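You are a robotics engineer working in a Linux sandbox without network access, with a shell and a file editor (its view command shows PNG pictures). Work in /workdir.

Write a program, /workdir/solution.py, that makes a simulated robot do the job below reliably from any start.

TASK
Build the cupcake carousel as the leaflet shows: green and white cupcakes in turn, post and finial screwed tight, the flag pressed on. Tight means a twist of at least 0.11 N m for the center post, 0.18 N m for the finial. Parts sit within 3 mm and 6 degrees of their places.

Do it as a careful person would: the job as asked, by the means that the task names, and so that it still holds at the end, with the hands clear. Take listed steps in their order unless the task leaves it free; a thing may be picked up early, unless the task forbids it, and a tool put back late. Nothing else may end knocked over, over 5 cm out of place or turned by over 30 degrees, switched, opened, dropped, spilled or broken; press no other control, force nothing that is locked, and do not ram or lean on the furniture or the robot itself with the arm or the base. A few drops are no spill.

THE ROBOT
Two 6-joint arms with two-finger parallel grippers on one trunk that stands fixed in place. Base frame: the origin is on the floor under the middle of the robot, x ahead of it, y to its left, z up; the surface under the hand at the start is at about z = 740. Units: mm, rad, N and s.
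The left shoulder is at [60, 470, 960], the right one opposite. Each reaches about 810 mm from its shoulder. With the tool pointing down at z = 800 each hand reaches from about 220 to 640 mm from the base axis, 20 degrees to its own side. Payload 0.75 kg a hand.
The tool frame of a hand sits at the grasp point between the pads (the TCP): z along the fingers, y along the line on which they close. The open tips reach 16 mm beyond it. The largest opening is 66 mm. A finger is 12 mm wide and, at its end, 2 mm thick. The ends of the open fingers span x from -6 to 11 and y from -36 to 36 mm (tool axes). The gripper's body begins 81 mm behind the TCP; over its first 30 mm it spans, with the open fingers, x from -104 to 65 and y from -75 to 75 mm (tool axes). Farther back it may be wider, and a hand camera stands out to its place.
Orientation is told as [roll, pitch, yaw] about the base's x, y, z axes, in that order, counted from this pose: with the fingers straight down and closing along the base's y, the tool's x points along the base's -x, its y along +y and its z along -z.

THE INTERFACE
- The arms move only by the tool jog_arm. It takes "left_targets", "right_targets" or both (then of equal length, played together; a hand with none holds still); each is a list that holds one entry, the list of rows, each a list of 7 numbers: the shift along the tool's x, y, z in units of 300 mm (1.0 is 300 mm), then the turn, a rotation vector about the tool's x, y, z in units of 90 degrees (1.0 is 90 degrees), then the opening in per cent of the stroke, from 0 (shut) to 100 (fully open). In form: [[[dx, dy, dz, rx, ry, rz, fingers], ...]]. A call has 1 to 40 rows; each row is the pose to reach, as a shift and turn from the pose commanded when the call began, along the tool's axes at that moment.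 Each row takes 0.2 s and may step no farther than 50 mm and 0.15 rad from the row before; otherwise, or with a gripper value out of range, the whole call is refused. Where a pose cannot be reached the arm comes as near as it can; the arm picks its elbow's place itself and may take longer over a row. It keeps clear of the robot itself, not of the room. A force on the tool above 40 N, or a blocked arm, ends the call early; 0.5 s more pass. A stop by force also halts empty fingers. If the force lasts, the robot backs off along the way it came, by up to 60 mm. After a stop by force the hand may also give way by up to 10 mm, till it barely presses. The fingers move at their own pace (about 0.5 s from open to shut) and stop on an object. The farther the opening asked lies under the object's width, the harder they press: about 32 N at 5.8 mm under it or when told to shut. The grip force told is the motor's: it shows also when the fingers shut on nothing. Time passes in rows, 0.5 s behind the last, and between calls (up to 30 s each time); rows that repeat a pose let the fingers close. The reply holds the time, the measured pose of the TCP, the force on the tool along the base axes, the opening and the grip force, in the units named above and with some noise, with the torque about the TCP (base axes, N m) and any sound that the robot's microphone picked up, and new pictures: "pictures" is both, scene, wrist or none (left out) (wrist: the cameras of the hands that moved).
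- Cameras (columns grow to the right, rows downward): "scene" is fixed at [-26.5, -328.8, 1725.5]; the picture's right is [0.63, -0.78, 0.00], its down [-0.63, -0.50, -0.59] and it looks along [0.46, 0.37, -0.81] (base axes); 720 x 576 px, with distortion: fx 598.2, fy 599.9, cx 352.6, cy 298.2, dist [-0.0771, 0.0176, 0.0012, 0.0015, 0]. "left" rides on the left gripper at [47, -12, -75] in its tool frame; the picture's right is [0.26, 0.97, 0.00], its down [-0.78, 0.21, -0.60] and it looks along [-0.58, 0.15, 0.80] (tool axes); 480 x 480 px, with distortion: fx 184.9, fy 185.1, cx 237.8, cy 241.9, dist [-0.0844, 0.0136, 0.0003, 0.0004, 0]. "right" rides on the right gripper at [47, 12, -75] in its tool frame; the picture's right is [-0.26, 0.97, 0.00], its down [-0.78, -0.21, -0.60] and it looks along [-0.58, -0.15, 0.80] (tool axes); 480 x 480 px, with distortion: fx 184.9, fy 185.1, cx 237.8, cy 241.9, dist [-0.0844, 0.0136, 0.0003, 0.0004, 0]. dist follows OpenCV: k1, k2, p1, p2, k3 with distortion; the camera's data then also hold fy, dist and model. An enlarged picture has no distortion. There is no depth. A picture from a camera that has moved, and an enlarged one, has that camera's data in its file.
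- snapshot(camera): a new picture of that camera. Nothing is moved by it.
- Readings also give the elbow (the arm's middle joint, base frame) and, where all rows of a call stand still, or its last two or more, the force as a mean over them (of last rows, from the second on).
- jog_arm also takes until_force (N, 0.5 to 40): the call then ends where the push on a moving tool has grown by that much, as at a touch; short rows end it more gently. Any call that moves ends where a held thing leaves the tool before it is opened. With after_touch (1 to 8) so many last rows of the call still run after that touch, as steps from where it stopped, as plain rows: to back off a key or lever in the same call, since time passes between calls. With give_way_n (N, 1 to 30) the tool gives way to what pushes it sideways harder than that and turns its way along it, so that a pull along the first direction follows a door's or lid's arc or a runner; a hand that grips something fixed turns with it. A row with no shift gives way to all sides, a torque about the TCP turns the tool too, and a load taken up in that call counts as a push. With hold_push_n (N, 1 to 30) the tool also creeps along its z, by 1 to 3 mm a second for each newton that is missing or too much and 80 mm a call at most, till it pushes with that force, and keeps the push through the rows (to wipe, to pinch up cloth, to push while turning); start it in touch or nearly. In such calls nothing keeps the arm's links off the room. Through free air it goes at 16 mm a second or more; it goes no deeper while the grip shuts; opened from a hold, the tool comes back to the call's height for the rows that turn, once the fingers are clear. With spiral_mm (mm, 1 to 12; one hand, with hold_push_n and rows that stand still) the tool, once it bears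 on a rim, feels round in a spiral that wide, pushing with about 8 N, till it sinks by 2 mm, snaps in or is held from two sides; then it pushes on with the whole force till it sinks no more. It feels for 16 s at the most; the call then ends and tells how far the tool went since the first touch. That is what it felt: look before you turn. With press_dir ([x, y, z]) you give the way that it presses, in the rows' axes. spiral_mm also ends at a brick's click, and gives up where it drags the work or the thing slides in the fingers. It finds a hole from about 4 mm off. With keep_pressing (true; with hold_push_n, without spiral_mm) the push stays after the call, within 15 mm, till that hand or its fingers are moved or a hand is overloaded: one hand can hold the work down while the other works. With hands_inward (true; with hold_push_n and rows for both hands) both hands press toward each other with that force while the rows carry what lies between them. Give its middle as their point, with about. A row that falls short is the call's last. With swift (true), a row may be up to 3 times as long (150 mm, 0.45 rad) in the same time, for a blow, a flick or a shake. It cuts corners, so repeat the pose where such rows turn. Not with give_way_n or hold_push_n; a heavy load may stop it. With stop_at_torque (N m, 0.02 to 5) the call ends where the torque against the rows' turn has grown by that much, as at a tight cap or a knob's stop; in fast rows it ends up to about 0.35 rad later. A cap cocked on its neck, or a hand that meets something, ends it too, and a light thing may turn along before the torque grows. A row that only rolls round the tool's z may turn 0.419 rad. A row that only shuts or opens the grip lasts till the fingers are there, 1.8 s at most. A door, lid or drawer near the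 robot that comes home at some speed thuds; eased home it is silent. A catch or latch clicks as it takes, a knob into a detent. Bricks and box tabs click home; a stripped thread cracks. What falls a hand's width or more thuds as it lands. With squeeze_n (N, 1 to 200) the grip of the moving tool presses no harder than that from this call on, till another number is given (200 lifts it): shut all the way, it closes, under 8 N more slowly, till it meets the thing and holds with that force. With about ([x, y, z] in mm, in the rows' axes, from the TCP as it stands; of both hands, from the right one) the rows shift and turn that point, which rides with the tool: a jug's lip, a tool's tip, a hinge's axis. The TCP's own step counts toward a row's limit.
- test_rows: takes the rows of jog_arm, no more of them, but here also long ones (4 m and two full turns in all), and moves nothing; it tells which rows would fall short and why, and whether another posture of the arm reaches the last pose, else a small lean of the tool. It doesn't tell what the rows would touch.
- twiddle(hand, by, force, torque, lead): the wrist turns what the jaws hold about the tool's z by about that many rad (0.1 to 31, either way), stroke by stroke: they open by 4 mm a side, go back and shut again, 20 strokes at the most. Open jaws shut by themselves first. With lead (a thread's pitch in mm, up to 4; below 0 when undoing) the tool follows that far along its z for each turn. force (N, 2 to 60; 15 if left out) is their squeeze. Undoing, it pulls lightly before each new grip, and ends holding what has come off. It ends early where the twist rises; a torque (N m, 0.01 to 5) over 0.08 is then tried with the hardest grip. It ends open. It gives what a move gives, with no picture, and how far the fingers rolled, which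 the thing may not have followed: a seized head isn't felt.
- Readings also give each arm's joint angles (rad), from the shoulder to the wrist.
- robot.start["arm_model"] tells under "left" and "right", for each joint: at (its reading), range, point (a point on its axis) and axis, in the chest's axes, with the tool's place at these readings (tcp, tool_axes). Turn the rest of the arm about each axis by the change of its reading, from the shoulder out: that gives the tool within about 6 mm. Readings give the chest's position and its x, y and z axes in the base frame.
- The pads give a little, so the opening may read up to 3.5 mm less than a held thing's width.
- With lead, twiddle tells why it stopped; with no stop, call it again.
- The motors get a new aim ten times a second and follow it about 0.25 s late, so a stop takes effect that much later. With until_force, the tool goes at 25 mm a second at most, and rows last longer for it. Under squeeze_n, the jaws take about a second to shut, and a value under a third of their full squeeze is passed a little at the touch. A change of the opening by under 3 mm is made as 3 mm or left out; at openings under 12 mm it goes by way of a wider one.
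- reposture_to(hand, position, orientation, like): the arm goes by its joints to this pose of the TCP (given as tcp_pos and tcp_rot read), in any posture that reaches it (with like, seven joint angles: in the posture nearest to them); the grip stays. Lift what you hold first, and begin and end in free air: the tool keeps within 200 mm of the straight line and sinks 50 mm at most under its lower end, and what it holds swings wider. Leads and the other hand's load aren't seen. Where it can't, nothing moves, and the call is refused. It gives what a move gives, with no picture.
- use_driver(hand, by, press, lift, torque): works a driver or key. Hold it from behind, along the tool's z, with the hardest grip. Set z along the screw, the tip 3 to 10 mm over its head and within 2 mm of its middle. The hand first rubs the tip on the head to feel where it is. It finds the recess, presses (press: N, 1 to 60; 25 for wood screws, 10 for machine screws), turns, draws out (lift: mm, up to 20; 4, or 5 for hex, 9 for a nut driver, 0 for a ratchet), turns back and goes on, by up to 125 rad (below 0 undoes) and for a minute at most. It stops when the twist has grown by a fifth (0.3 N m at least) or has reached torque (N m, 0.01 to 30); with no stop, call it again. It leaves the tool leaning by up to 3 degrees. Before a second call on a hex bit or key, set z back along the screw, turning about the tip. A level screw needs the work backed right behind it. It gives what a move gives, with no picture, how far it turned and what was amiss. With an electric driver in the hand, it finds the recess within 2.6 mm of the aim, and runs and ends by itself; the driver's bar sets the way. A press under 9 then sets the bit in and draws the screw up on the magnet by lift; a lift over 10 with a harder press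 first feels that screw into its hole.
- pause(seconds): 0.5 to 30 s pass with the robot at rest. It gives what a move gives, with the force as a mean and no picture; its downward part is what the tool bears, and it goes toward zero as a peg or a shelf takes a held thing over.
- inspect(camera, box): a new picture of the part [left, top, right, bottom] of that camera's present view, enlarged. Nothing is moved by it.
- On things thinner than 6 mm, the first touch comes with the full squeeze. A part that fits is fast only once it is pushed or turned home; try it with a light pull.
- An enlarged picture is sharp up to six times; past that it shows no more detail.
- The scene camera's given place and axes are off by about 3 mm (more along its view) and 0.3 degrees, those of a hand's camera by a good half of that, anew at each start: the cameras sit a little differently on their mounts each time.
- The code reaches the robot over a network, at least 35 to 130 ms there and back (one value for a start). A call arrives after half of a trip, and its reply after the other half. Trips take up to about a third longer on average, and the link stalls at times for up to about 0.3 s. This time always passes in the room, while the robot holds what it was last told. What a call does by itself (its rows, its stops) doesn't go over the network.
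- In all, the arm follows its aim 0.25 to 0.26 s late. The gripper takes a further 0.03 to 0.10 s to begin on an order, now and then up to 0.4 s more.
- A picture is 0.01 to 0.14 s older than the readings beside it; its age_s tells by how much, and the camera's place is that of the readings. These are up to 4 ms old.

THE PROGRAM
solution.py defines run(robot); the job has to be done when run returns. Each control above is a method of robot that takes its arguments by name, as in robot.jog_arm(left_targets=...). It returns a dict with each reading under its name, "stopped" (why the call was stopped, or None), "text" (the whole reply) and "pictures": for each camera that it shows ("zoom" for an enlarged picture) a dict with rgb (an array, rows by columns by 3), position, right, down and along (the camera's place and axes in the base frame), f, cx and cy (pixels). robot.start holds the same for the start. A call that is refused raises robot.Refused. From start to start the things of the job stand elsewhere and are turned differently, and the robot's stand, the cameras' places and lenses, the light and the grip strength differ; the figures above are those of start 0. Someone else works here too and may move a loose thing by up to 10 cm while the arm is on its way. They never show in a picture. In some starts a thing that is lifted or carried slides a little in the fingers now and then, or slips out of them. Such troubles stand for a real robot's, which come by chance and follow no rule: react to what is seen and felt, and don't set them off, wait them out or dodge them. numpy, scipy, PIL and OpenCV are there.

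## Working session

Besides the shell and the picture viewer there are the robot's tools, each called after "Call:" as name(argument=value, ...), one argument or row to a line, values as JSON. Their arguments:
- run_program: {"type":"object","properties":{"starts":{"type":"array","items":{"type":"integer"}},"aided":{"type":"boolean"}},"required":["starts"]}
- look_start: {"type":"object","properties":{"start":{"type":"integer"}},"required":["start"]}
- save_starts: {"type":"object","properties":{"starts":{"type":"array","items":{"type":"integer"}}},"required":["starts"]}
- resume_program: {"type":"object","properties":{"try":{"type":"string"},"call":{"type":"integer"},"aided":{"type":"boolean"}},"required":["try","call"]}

Start 0 reads:
time_s: 0.0
left_tcp_pos: [388.7, 429.1, 988.0]
left_tcp_rot: [0.002, 0.019, 0.0]
left_wrist_force: [0.9, 0.1, -0.7]
left_ft_torque: [0.0, -0.02, 0.01]
left_finger_gap: 66.0
left_finger_force: 0.0
left_joint angles: [0.122, -0.049, 0.0, 1.873, 0.002, 1.339, 0.12]
left_elbow: [103.9, 465.1, 1263.1]
right_tcp_pos: [285.4, 24.0, 951.2]
right_tcp_rot: [-0.023, 0.011, 0.009]
right_wrist_force: [0.0, 0.0, -0.1]
right_ft_torque: [0.02, -0.03, -0.02]
right_finger_gap: 66.0
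right_finger_force: 0.0
right_joint angles: [1.143, 0.75, 0.0, 0.782, 0.002, 1.635, 1.133]
right_elbow: [162.9, -244.0, 1139.0]
chest position: [-0.0, 0.2, 960.1]
chest axes: [[1.0, 0.0, 0.0], [0.0, 1.0, 0.0], [0.0, 0.0, 1.0]]
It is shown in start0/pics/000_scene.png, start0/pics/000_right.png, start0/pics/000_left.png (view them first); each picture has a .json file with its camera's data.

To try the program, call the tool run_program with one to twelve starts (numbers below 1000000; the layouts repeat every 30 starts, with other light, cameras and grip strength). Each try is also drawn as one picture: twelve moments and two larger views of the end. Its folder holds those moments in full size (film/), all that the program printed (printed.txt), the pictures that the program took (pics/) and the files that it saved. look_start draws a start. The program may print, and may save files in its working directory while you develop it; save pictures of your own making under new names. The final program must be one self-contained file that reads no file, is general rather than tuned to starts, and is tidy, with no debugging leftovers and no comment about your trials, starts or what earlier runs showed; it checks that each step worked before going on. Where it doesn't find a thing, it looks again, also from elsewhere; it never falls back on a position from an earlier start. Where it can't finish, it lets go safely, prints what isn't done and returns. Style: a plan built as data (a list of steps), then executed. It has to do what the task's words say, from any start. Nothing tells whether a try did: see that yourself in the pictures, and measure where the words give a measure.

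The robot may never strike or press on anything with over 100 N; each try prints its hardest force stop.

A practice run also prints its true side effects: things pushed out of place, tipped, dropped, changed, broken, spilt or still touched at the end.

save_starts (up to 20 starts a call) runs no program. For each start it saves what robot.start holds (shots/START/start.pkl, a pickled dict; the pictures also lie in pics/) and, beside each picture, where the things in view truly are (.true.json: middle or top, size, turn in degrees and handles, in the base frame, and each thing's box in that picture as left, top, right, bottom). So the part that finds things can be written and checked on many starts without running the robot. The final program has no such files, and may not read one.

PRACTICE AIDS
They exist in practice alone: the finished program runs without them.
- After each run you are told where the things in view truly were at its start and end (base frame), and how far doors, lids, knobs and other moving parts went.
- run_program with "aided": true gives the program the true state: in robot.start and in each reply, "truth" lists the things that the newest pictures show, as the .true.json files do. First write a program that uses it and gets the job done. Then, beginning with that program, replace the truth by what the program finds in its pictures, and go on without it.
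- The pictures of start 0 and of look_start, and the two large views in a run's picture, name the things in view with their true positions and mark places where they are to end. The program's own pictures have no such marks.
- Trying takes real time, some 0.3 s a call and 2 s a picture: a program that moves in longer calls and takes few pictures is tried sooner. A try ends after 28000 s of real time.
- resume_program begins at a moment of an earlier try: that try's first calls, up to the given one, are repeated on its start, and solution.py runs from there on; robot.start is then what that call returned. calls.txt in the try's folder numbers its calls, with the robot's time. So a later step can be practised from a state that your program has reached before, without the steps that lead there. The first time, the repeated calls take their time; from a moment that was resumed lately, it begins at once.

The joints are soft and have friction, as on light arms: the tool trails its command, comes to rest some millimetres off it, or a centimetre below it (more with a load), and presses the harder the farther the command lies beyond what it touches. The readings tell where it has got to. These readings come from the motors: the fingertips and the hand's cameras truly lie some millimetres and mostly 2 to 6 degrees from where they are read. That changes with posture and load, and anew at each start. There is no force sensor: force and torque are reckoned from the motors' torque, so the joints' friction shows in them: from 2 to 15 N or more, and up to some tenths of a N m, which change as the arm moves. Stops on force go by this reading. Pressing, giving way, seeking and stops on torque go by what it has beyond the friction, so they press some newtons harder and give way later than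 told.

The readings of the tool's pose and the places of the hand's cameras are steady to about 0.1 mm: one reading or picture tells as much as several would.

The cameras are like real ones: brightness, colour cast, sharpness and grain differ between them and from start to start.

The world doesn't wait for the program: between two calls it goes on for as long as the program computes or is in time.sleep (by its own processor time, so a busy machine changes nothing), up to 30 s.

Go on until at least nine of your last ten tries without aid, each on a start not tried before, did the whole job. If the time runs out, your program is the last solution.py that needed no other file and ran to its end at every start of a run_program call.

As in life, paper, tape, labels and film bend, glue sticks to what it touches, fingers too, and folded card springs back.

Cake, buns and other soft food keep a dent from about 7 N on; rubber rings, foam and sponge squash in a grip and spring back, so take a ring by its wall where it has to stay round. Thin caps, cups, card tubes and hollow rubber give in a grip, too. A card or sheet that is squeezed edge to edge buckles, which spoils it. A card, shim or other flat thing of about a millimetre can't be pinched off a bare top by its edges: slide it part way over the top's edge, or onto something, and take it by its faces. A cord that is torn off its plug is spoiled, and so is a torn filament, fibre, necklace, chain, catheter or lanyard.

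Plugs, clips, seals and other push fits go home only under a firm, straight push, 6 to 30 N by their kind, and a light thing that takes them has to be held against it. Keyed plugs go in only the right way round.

```bash
cd /workdir; ls -laR . | head -50; cat start0/pics/*.json; nproc; free -g; python3 -c "import cv2, scipy, numpy; print(cv2.__version__, scipy.__version__, numpy.__version__)"; pip list 2>/dev/null
```

```text
.:
total 16
drwxr-xr-x  4 agent agent 4096 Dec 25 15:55 .
drwxr-xr-x 22 root  root  4096 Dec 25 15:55 ..
drwxr-xr-x  2 agent agent 4096 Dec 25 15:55 pics
drwxr-xr-x  3 agent agent 4096 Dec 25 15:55 start0

./pics:
total 8
drwxr-xr-x 2 agent agent 4096 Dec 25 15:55 .
drwxr-xr-x 4 agent agent 4096 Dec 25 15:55 ..

./start0:
total 12
drwxr-xr-x 3 agent agent 4096 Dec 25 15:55 .
drwxr-xr-x 4 agent agent 4096 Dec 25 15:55 ..
drwxr-xr-x 2 agent agent 4096 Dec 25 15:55 pics

./start0/pics:
total 1188
drwxr-xr-x 2 agent agent   4096 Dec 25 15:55 .
drwxr-xr-x 3 agent agent   4096 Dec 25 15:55 ..
-rw-r--r-- 1 agent agent    273 Jan  1  1970 000_left.json
-rw-r--r-- 1 agent agent 333901 Jan  1  1970 000_left.png
-rw-r--r-- 1 agent agent    274 Jan  1  1970 000_right.json
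-rw-r--r-- 1 agent agent 283725 Jan  1  1970 000_right.png
-rw-r--r-- 1 agent agent    275 Jan  1  1970 000_scene.json
-rw-r--r-- 1 agent agent 570326 Jan  1  1970 000_scene.png
{"position": [342.7, 416.3, 1064.8], "right": [-0.2565, 0.9665, 0.0075], "down": [0.7879, 0.2046, 0.5809], "along": [0.5598, 0.1549, -0.814], "f": 184.9, "cx": 237.8, "cy": 241.9, "fy": 185.1, "dist": [-0.0844, 0.0136, 0.0003, 0.0004, 0], "model": "radial", "age_s": 0.038}{"position": [239.2, 38.0, 1026.2], "right": [0.2455, 0.9691, -0.0236], "down": [0.7848, -0.1844, 0.5917], "along": [0.569, -0.1638, -0.8058], "f": 184.9, "cx": 237.8, "cy": 241.9, "fy": 185.1, "dist": [-0.0844, 0.0136, 0.0003, 0.0004, 0], "model": "radial", "age_s": 0.044}{"position": [-26.5, -328.8, 1725.5], "right": [0.6256, -0.7802, 0.0], "down": [-0.6285, -0.5039, -0.5925], "along": [0.4623, 0.3706, -0.8056], "f": 598.2, "cx": 352.6, "cy": 298.2, "fy": 599.9, "dist": [-0.0771, 0.0176, 0.0012, 0.0015, 0], "model": "radial", "age_s": 0.038}2
               total        used        free      shared  buff/cache   available
Mem:               3           0           3           0           0           3
Swap:              0           0           0
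4.12.0 1.16.1 2.3.5
```

View /workdir/start0/pics/000_scene.png

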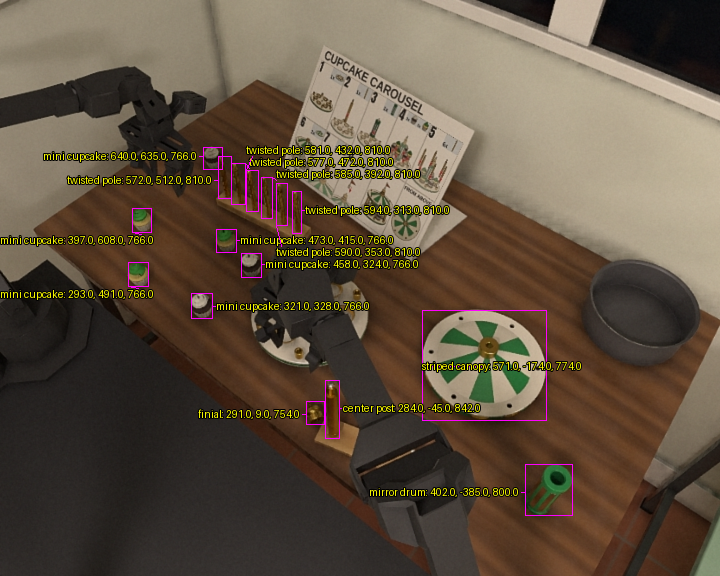

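View /workdir/start0/pics/000_right.png

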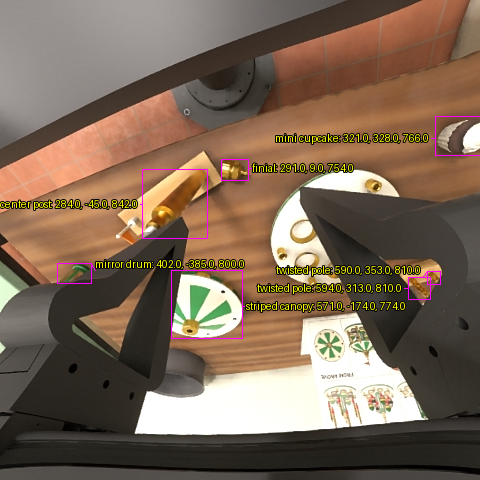

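View /workdir/start0/pics/000_left.png

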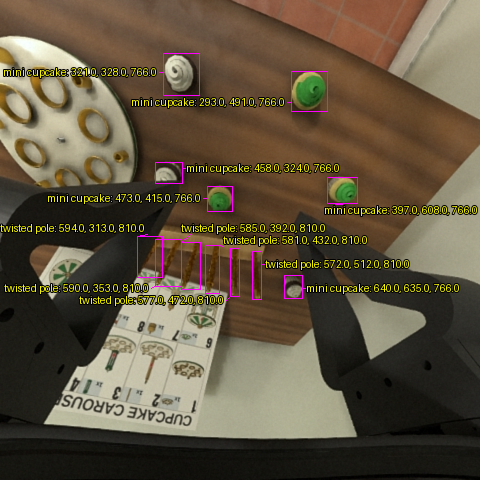

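Call:
save_starts(
  starts=[0,1,2,3,4,5,6,7,8,9,10,11,12,13,14,15,16,17,18,19],
)

```text
shots/0: start.pkl, pics/000_scene.true.json, pics/000_right.true.json, pics/000_left.true.json
shots/1: start.pkl, pics/000_scene.true.json, pics/000_right.true.json, pics/000_left.true.json
shots/2: start.pkl, pics/000_scene.true.json, pics/000_right.true.json, pics/000_left.true.json
shots/3: start.pkl, pics/000_scene.true.json, pics/000_right.true.json, pics/000_left.true.json
shots/4: start.pkl, pics/000_scene.true.json, pics/000_right.true.json, pics/000_left.true.json
shots/5: start.pkl, pics/000_scene.true.json, pics/000_right.true.json, pics/000_left.true.json
shots/6: start.pkl, pics/000_scene.true.json, pics/000_right.true.json, pics/000_left.true.json
shots/7: start.pkl, pics/000_scene.true.json, pics/000_right.true.json, pics/000_left.true.json
shots/8: start.pkl, pics/000_scene.true.json, pics/000_right.true.json, pics/000_left.true.json
shots/9: start.pkl, pics/000_scene.true.json, pics/000_right.true.json, pics/000_left.true.json
shots/10: start.pkl, pics/000_scene.true.json, pics/000_right.true.json, pics/000_left.true.json
shots/11: start.pkl, pics/000_scene.true.json, pics/000_right.true.json, pics/000_left.true.json
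shots/12: start.pkl, pics/000_scene.true.json, pics/000_right.true.json, pics/000_left.true.json
shots/13: start.pkl, pics/000_scene.true.json, pics/000_right.true.json, pics/000_left.true.json
shots/14: start.pkl, pics/000_scene.true.json, pics/000_right.true.json, pics/000_left.true.json
shots/15: start.pkl, pics/000_scene.true.json, pics/000_right.true.json, pics/000_left.true.json
shots/16: start.pkl, pics/000_scene.true.json, pics/000_right.true.json, pics/000_left.true.json
shots/17: start.pkl, pics/000_scene.true.json, pics/000_right.true.json, pics/000_left.true.json
shots/18: start.pkl, pics/000_scene.true.json, pics/000_right.true.json, pics/000_left.true.json
shots/19: start.pkl, pics/000_scene.true.json, pics/000_right.true.json, pics/000_left.true.json
```

```bash
cd /workdir; cat > solution.py <<'EOF'
import numpy as np, cv2
def run(robot):
    s = robot.start
    print({k: (v if k not in ('pictures',) else list(v)) for k, v in s.items()})
    for box in ([280,40,480,260],[310,40,400,130],[380,80,480,180],[280,110,380,210],[350,160,450,260],[200,140,320,260],[290,360,380,460],[415,300,555,430],[510,450,590,530]):
        r = robot.inspect(camera='scene', box=box)
        print(r['text'])
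        print({k:(v.shape if k=='rgb' else v) for k,v in r['pictures']['zoom'].items()})
EOF
```

```text
(no output)
```

Call:
run_program(
  starts=[0],
  aided=true,
)

```text
start 0: the program ran to its end; ended at 1 s after 9 calls; force stops 0; side effects: none; picture: runs/002_start0/film.png
truly, at the start (base frame, mm): mirror drum middle [402.0, -385.0, 800.0], turned -19.0 degrees; mini cupcake middle [293.0, 491.0, 766.0], turned -105.0 degrees; mini cupcake middle [458.0, 324.0, 766.0], turned -32.0 degrees; mini cupcake middle [473.0, 415.0, 766.0], turned -27.0 degrees; mini cupcake middle [321.0, 328.0, 766.0], turned -22.0 degrees; mini cupcake middle [397.0, 608.0, 766.0], turned 66.0 degrees; mini cupcake middle [640.0, 635.0, 766.0], turned 119.0 degrees; twisted pole middle [572.0, 512.0, 810.0], turned -84.0 degrees; twisted pole middle [577.0, 472.0, 810.0], turned -84.0 degrees; twisted pole middle [581.0, 432.0, 810.0], turned -84.0 degrees; twisted pole middle [585.0, 392.0, 810.0], turned -84.0 degrees; twisted pole middle [590.0, 353.0, 810.0], turned -84.0 degrees; twisted pole middle [594.0, 313.0, 810.0], turned -84.0 degrees; striped canopy middle [571.0, -174.0, 774.0], turned 178.0 degrees; center post middle [284.0, -45.0, 842.0], turned -75.0 degrees; finial middle [291.0, 9.0, 754.0], turned 171.0 degrees
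truly, at the end (base frame, mm): mirror drum middle [402.0, -385.0, 800.0], turned -19.0 degrees; mini cupcake middle [293.0, 491.0, 766.0], turned -105.0 degrees; mini cupcake middle [458.0, 324.0, 766.0], turned -32.0 degrees; mini cupcake middle [473.0, 415.0, 766.0], turned -27.0 degrees; mini cupcake middle [321.0, 328.0, 766.0], turned -22.0 degrees; mini cupcake middle [397.0, 608.0, 766.0], turned 66.0 degrees; mini cupcake middle [640.0, 635.0, 766.0], turned 119.0 degrees; twisted pole middle [572.0, 512.0, 810.0], turned -84.0 degrees; twisted pole middle [577.0, 472.0, 810.0], turned -84.0 degrees; twisted pole middle [581.0, 432.0, 810.0], turned -84.0 degrees; twisted pole middle [585.0, 392.0, 810.0], turned -84.0 degrees; twisted pole middle [590.0, 353.0, 810.0], turned -84.0 degrees; twisted pole middle [594.0, 313.0, 810.0], turned -84.0 degrees; striped canopy middle [571.0, -174.0, 774.0], turned 178.0 degrees; center post middle [284.0, -45.0, 842.0], turned -75.0 degrees; finial middle [291.0, 9.0, 754.0], turned 171.0 degrees
3.5, 'cx': 288.3, 'cy': 676.8, 'age_s': 0.031, 'rgb': (579, 720, 3)}
6.23 times; it has an f, cx and cy of its own
{'position': array([ -26.5, -328.8, 1725.5]), 'right': array([ 0.6256, -0.7802,  0.    ]), 'down': array([-0.6285, -0.5039, -0.5925]), 'along': array([ 0.4623,  0.3706, -0.8056]), 'f': 3729.0, 'cx': 346.1, 'cy': 1631.3, 'age_s': 0.035, 'rgb': (579, 720, 3)}
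5.65 times; it has an f, cx and cy of its own
{'position': array([ -26.5, -328.8, 1725.5]), 'right': array([ 0.6256, -0.7802,  0.    ]), 'down': array([-0.6285, -0.5039, -0.5925]), 'along': array([ 0.4623,  0.3706, -0.8056]), 'f': 3379.9, 'cx': -82.1, 'cy': 1247.1, 'age_s': 0.015, 'rgb': (579, 720, 3)}
5.70 times; it has an f, cx and cy of its own
{'position': array([ -26.5, -328.8, 1725.5]), 'right': array([ 0.6256, -0.7802,  0.    ]), 'down': array([-0.6285, -0.5039, -0.5925]), 'along': array([ 0.4623,  0.3706, -0.8056]), 'f': 3408.9, 'cx': 490.5, 'cy': 1080.5, 'age_s': 0.042, 'rgb': (579, 720, 3)}
5.75 times; it has an f, cx and cy of its own
{'position': array([ -26.5, -328.8, 1725.5]), 'right': array([ 0.6256, -0.7802,  0.    ]), 'down': array([-0.6285, -0.5039, -0.5925]), 'along': array([ 0.4623,  0.3706, -0.8056]), 'f': 3438.4, 'cx': 86.1, 'cy': 797.4, 'age_s': 0.045, 'rgb': (579, 720, 3)}
4.76 times; it has an f, cx and cy of its own
{'position': array([ -26.5, -328.8, 1725.5]), 'right': array([ 0.6256, -0.7802,  0.    ]), 'down': array([-0.6285, -0.5039, -0.5925]), 'along': array([ 0.4623,  0.3706, -0.8056]), 'f': 2846.9, 'cx': 805.2, 'cy': 760.2, 'age_s': 0.015, 'rgb': (579, 720, 3)}
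5.75 times; it has an f, cx and cy of its own
{'position': array([ -26.5, -328.8, 1725.5]), 'right': array([ 0.6256, -0.7802,  0.    ]), 'down': array([-0.6285, -0.5039, -0.5925]), 'along': array([ 0.4623,  0.3706, -0.8056]), 'f': 3438.4, 'cx': 462.4, 'cy': -354.2, 'age_s': 0.042, 'rgb': (579, 720, 3)}
4.42 times; it has an f, cx and cy of its own
{'position': array([ -26.5, -328.8, 1725.5]), 'right': array([ 0.6256, -0.7802,  0.    ]), 'down': array([-0.6285, -0.5039, -0.5925]), 'along': array([ 0.4623,  0.3706, -0.8056]), 'f': 2642.3, 'cx': -229.4, 'cy': -7.8, 'age_s': 0.046, 'rgb': (579, 720, 3)}
6.96 times; it has an f, cx and cy of its own
{'position': array([ -26.5, -328.8, 1725.5]), 'right': array([ 0.6256, -0.7802,  0.    ]), 'down': array([-0.6285, -0.5039, -0.5925]), 'along': array([ 0.4623,  0.3706, -0.8056]), 'f': 4162.9, 'cx': -1034.7, 'cy': -1062.0, 'age_s': 0.016, 'rgb': (579, 720, 3)}
```

```bash
cd /workdir; ls -R runs | head -60; cat runs/002_start0/printed.txt | head -c 9000; cat runs/002_start0/calls.txt; cat shots/0/pics/000_scene.true.json
```

```text
runs:
002_start0

runs/002_start0:
calls.txt
film
film.png
pics
printed.txt
solution.py

runs/002_start0/film:
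00_0s.png
01_0s.png
02_0s.png
03_0s.png
04_0s.png
05_0s.png
06_1s.png
07_1s.png
08_1s.png
09_1s.png
10_1s.png
11_1s.png

runs/002_start0/pics:
000_left.json
000_left.png
000_right.json
000_right.png
000_scene.json
000_scene.png
001_zoom.json
001_zoom.png
002_zoom.json
002_zoom.png
003_zoom.json
003_zoom.png
004_zoom.json
004_zoom.png
005_zoom.json
005_zoom.png
006_zoom.json
006_zoom.png
007_zoom.json
007_zoom.png
008_zoom.json
008_zoom.png
009_zoom.json
009_zoom.png
{'stopped': None, 'text': 'time_s: 0.0\nleft_tcp_pos: [388.7, 429.1, 988.0]\nleft_tcp_rot: [0.002, 0.019, 0.0]\nleft_wrist_force: [0.9, 0.1, -0.7]\nleft_ft_torque: [0.0, -0.02, 0.01]\nleft_finger_gap: 66.0\nleft_finger_force: 0.0\nleft_joint angles: [0.122, -0.049, 0.0, 1.873, 0.002, 1.339, 0.12]\nleft_elbow: [103.9, 465.1, 1263.1]\nright_tcp_pos: [285.4, 24.0, 951.2]\nright_tcp_rot: [-0.023, 0.011, 0.009]\nright_wrist_force: [0.0, 0.0, -0.1]\nright_ft_torque: [0.02, -0.03, -0.02]\nright_finger_gap: 66.0\nright_finger_force: 0.0\nright_joint angles: [1.143, 0.75, 0.0, 0.782, 0.002, 1.635, 1.133]\nright_elbow: [162.9, -244.0, 1139.0]\nchest position: [-0.0, 0.2, 960.1]\nchest axes: [[1.0, 0.0, 0.0], [0.0, 1.0, 0.0], [0.0, 0.0, 1.0]]', 'time_s': 0.0, 'left_tcp_pos': [388.7, 429.1, 988.0], 'left_tcp_rot': [0.002, 0.019, 0.0], 'left_wrist_force': [0.9, 0.1, -0.7], 'left_ft_torque': [0.0, -0.02, 0.01], 'left_finger_gap': 66.0, 'left_finger_force': 0.0, 'left_joint angles': [0.122, -0.049, 0.0, 1.873, 0.002, 1.339, 0.12], 'left_elbow': [103.9, 465.1, 1263.1], 'right_tcp_pos': [285.4, 24.0, 951.2], 'right_tcp_rot': [-0.023, 0.011, 0.009], 'right_wrist_force': [0.0, 0.0, -0.1], 'right_ft_torque': [0.02, -0.03, -0.02], 'right_finger_gap': 66.0, 'right_finger_force': 0.0, 'right_joint angles': [1.143, 0.75, 0.0, 0.782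, 0.002, 1.635, 1.133], 'right_elbow': [162.9, -244.0, 1139.0], 'chest position': [-0.0, 0.2, 960.1], 'chest axes': [[1.0, 0.0, 0.0], [0.0, 1.0, 0.0], [0.0, 0.0, 1.0]], 'truth': [{'name': 'mirror drum', 'centre': [402.0, -385.0, 800.0], 'size': [41.0, 39.0, 120.0], 'yaw': -19.0, 'tilt': 0, 'foot_top_z': [740.0, 860.0]}, {'name': 'mini cupcake', 'centre': [293.0, 491.0, 766.0], 'size': [42.0, 40.0, 53.0], 'yaw': -105.0, 'tilt': 0, 'foot_top_z': [740.0, 793.0]}, {'name': 'mini cupcake', 'centre': [458.0, 324.0, 766.0], 'size': [42.0, 40.0, 53.0], 'yaw': -32.0, 'tilt': 0, 'foot_top_z': [740.0, 793.0]}, {'name': 'mini cupcake', 'centre': [473.0, 415.0, 766.0], 'size': [42.0, 40.0, 53.0], 'yaw': -27.0, 'tilt': 0, 'foot_top_z': [740.0, 793.0]}, {'name': 'mini cupcake', 'centre': [321.0, 328.0, 766.0], 'size': [42.0, 40.0, 53.0], 'yaw': -22.0, 'tilt': 0, 'foot_top_z': [740.0, 793.0]}, {'name': 'mini cupcake', 'centre': [397.0, 608.0, 766.0], 'size': [42.0, 40.0, 53.0], 'yaw': 66.0, 'tilt': 0, 'foot_top_z': [740.0, 793.0]}, {'name': 'mini cupcake', 'centre': [640.0, 635.0, 766.0], 'size': [42.0, 40.0, 53.0], 'yaw': 119.0, 'tilt': 0, 'foot_top_z': [740.0, 793.0]}, {'name': 'twisted pole', 'centre': [572.0, 512.0, 810.0], 'size': [12.0, 12.0, 132.0], 'yaw': -84.0, 'tilt': 0, 'foot_top_z': [744.0, 876.0]}, {'name': 'twisted pole', 'centre': [577.0, 472.0, 810.0], 'size': [12.0, 12.0, 132.0], 'yaw': -84.0, 'tilt': 0, 'foot_top_z': [744.0, 876.0]}, {'name': 'twisted pole', 'centre': [581.0, 432.0, 810.0], 'size': [12.0, 12.0, 132.0], 'yaw': -84.0, 'tilt': 0, 'foot_top_z': [744.0, 876.0]}, {'name': 'twisted pole', 'centre': [585.0, 392.0, 810.0], 'size': [12.0, 12.0, 132.0], 'yaw': -84.0, 'tilt': 0, 'foot_top_z': [744.0, 876.0]}, {'name': 'twisted pole', 'centre': [590.0, 353.0, 810.0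], 'size': [12.0, 12.0, 132.0], 'yaw': -84.0, 'tilt': 0, 'foot_top_z': [744.0, 876.0]}, {'name': 'twisted pole', 'centre': [594.0, 313.0, 810.0], 'size': [12.0, 12.0, 132.0], 'yaw': -84.0, 'tilt': 0, 'foot_top_z': [744.0, 876.0]}, {'name': 'striped canopy', 'centre': [571.0, -174.0, 774.0], 'size': [230.0, 230.0, 68.0], 'yaw': 178.0, 'tilt': 0, 'foot_top_z': [740.0, 808.0]}, {'name': 'center post', 'centre': [284.0, -45.0, 842.0], 'size': [20.0, 20.0, 183.0], 'yaw': -75.0, 'tilt': 0, 'foot_top_z': [750.0, 933.0]}, {'name': 'finial', 'centre': [291.0, 9.0, 754.0], 'size': [28.0, 28.0, 37.0], 'yaw': 171.0, 'tilt': 83, 'foot_top_z': [734.0, 775.0]}], 'pictures': ['scene', 'right', 'left'], 'arm_model': {'left': {'at': [0.12287, -0.04904, 0.0, 1.87204, 0.00157, 1.33919, 0.12113], 'range': [[-3.05433, 3.05433], [-1.81514, 1.22173], [0.0, 0.0], [0.03491, 3.10669], [-3.05433, 3.05433], [-1.8326, 2.19911], [-3.05433, 3.05433]], 'point': [[60.0, 470.0, -48.0], [60.0, 470.0, 0.0], [60.0, 470.0, 0.0], [104.5, 464.5, 302.6], [296.7, 440.8, 252.6], [392.8, 428.9, 227.7], [390.6, 429.0, 123.0]], 'axis': [[0.0, 0.0, -1.0], [0.1225, 0.9925, 0.0], [0.0, 0.0, 0.0], [0.1225, 0.9925, 0.0], [-0.9611, 0.1186, 0.2496], [0.1221, 0.9925, -0.0015], [0.0207, -0.001, 0.9998]], 'slides': [False, False, False, False, False, False, False], 'tcp': [388.7, 429.1, 28.0], 'tool_axes': [[-0.9998, 0.0005, 0.0199], [0.0006, 1.0, 0.001], [-0.0199, 0.001, -0.9998]]}, 'right': {'at': [1.14267, 0.74997, 0.0, 0.78121, 0.00105, 1.63572, 1.13254], 'range': [[-3.05433, 3.05433], [-1.81514, 1.22173], [0.0, 0.0], [0.03491, 3.10669], [-3.05433, 3.05433], [-1.8326, 2.19911], [-3.05433, 3.05433]], 'point': [[60.0, -470.0, -48.0], [60.0, -470.0, 0.0], [60.0, -470.0, 0.0], [163.0, -244.3, 178.9], [245.9, -62.5, 186.9], [287.4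, 28.4, 190.8], [286.2, 26.0, 86.1]], 'axis': [[0.0, 0.0, 1.0], [-0.9097, 0.4152, 0.0], [0.0, 0.0, 0.0], [-0.9097, 0.4152, 0.0], [0.4148, 0.909, 0.0397], [-0.9098, 0.4151, 0.001], [-0.0114, -0.0225, -0.9997]], 'slides': [False, False, False, False, False, False, False], 'tcp': [285.2, 23.9, -8.8], 'tool_axes': [[-0.9999, -0.0092, 0.0108], [-0.0094, 0.9997, -0.0224], [-0.0106, -0.0225, -0.9997]]}}}
2.58 times; it has an f, cx and cy of its own
{'position': array([ -26.5, -328.8, 1725.5]), 'right': array([ 0.6256, -0.7802,  0.    ]), 'down': array([-0.6285, -0.5039, -0.5925]), 'along': array([ 0.4623,  0.3706, -0.8056]), 'f': 1543.5, 'cx': 288.3, 'cy': 676.8, 'age_s': 0.031, 'rgb': (579, 720, 3)}
6.23 times; it has an f, cx and cy of its own
{'position': array([ -26.5, -328.8, 1725.5]), 'right': array([ 0.6256, -0.7802,  0.    ]), 'down': array([-0.6285, -0.5039, -0.5925]), 'along': array([ 0.4623,  0.3706, -0.8056]), 'f': 3729.0, 'cx': 346.1, 'cy': 1631.3, 'age_s': 0.035, 'rgb': (579, 720, 3)}
5.65 times; it has an f, cx and cy of its own
{'position': array([ -26.5, -328.8, 1725.5]), 'right': array([ 0.6256, -0.7802,  0.    ]), 'down': array([-0.6285, -0.5039, -0.5925]), 'along': array([ 0.4623,  0.3706, -0.8056]), 'f': 3379.9, 'cx': -82.1, 'cy': 1247.1, 'age_s': 0.015, 'rgb': (579, 720, 3)}
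5.70 times; it has an f, cx and cy of its own
{'position': array([ -26.5, -328.8, 1725.5]), 'right': array([ 0.6256, -0.7802,  0.    ]), 'down': array([-0.6285, -0.5039, -0.5925]), 'along': array([ 0.4623,  0.3706, -0.8056]), 'f': 3408.9, 'cx': 490.5, 'cy': 1080.5, 'age_s': 0.042, 'rgb': (579, 720, 3)}
5.75 times; it has an f, cx and cy of its own
{'position': array([ -26.5, -328.8, 1725.5]), 'right': array([ 0.6256, -0.7802,  0.    ]), 'down': array([-0.6285, -0.5039, -0.5925]), 'along': array([ 0.4623,  0.3706, -0.8056]), 'f': 3438.4, 'cx': 86.1, 'cy': 797.4, 'age_s': 0.045, 'rgb': (579, 720, 3)}
4.76 times; it has an f, cx and cy of its own
{'position': array([ -26.5, -328.8, 1725.5]), 'right': array([ 0.6256, -0.7802,  0.    ]), 'down': array([-0.6285, -0.5039, -0.5925]), 'along': array([ 0.4623,  0.3706, -0.8056]), 'f': 2846.9, 'cx': 805.2, 'cy': 760.2, 'age_s': 0.015, 'rgb': (579, 720, 3)}
5.75 times; it has an f, cx and cy of its own
{'position': array([ -26.5, -328.8, 1725.5]), 'right': array([ 0.6256, -0.7802,  0.    ]), 'down': array([-0.6285, -0.5039, -0.5925]), 'along': array([ 0.4623,  0.3706, -0.8056]), 'f': 3438.4, 'cx': 462.4, 'cy': -354.2, 'age_s': 0.042, 'rgb': (579, 720, 3)}
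4.42 times; it has an f, cx and cy of its own
{'position': array([ -26.5, -328.8, 1725.5]), 'right': array([ 0.6256, -0.7802,  0.    ]), 'down': array([-0.6285, -0.5039, -0.5925]), 'along': array([ 0.4623,  0.3706, -0.8056]), 'f': 2642.3, 'cx': -229.4, 'cy': -7.8, 'age_s': 0.046, 'rgb': (579, 720, 3)}
6.96 times; it has an f, cx and cy of its own
{'position': array([ -26.5, -328.8, 1725.5]), 'right': array([ 0.6256, -0.7802,  0.    ]), 'down': array([-0.6285, -0.5039, -0.5925]), 'along': array([ 0.4623,  0.3706, -0.8056]), 'f': 4162.9, 'cx': -1034.7, 'cy': -1062.0, 'age_s': 0.016, 'rgb': (579, 720, 3)}
1 0.1 s inspect
2 0.1 s inspect
3 0.2 s inspect
4 0.3 s inspect
5 0.3 s inspect
6 0.4 s inspect
7 0.5 s inspect
8 0.5 s inspect
9 0.6 s inspect
{"time_s": 0.0, "things": [{"name": "mirror drum", "centre": [402.0, -385.0, 800.0], "size": [41.0, 39.0, 120.0], "yaw": -19.0, "tilt": 0, "foot_top_z": [740.0, 860.0], "box": [525, 464, 572, 515]}, {"name": "mini cupcake", "centre": [293.0, 491.0, 766.0], "size": [42.0, 40.0, 53.0], "yaw": -105.0, "tilt": 0, "foot_top_z": [740.0, 793.0], "box": [128, 262, 148, 286]}, {"name": "mini cupcake", "centre": [458.0, 324.0, 766.0], "size": [42.0, 40.0, 53.0], "yaw": -32.0, "tilt": 0, "foot_top_z": [740.0, 793.0], "box": [241, 253, 261, 277]}, {"name": "mini cupcake", "centre": [473.0, 415.0, 766.0], "size": [42.0, 40.0, 53.0], "yaw": -27.0, "tilt": 0, "foot_top_z": [740.0, 793.0], "box": [216, 229, 236, 252]}, {"name": "mini cupcake", "centre": [321.0, 328.0, 766.0], "size": [42.0, 40.0, 53.0], "yaw": -22.0, "tilt": 0, "foot_top_z": [740.0, 793.0], "box": [191, 293, 212, 318]}, {"name": "mini cupcake", "centre": [397.0, 608.0, 766.0], "size": [42.0, 40.0, 53.0], "yaw": 66.0, "tilt": 0, "foot_top_z": [740.0, 793.0], "box": [132, 208, 151,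 232]}, {"name": "mini cupcake", "centre": [640.0, 635.0, 766.0], "size": [42.0, 40.0, 53.0], "yaw": 119.0, "tilt": 0, "foot_top_z": [740.0, 793.0], "box": [203, 147, 222, 169]}, {"name": "twisted pole", "centre": [572.0, 512.0, 810.0], "size": [12.0, 12.0, 132.0], "yaw": -84.0, "tilt": 0, "foot_top_z": [744.0, 876.0], "box": [218, 156, 231, 198]}, {"name": "twisted pole", "centre": [577.0, 472.0, 810.0], "size": [12.0, 12.0, 132.0], "yaw": -84.0, "tilt": 0, "foot_top_z": [744.0, 876.0], "box": [231, 163, 245, 204]}, {"name": "twisted pole", "centre": [581.0, 432.0, 810.0], "size": [12.0, 12.0, 132.0], "yaw": -84.0, "tilt": 0, "foot_top_z": [744.0, 876.0], "box": [246, 170, 258, 211]}, {"name": "twisted pole", "centre": [585.0, 392.0, 810.0], "size": [12.0, 12.0, 132.0], "yaw": -84.0, "tilt": 0, "foot_top_z": [744.0, 876.0], "box": [261, 177, 272, 218]}, {"name": "twisted pole", "centre": [590.0, 353.0, 810.0], "size": [12.0, 12.0, 132.0], "yaw": -84.0, "tilt": 0, "foot_top_z": [744.0, 876.0], "box": [276, 183, 287, 225]}, {"name": "twisted pole", "centre": [594.0, 313.0, 810.0], "size": [12.0, 12.0, 132.0], "yaw": -84.0, "tilt": 0, "foot_top_z": [744.0, 876.0], "box": [292, 191, 301, 233]}, {"name": "striped canopy", "centre": [571.0, -174.0, 774.0], "size": [230.0, 230.0, 68.0], "yaw": 178.0, "tilt": 0, "foot_top_z": [740.0, 808.0], "box": [422, 310, 546, 420]}, {"name": "center post", "centre": [284.0, -45.0, 842.0], "size": [20.0, 20.0, 183.0], "yaw": -75.0, "tilt": 0, "foot_top_z": [750.0, 933.0], "box": [325, 380, 339, 438]}, {"name": "finial", "centre": [291.0, 9.0, 754.0], "size": [28.0, 28.0, 37.0], "yaw": 171.0, "tilt": 83, "foot_top_z": [734.0, 775.0], "box": [306, 401, 324, 424]}]}
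```

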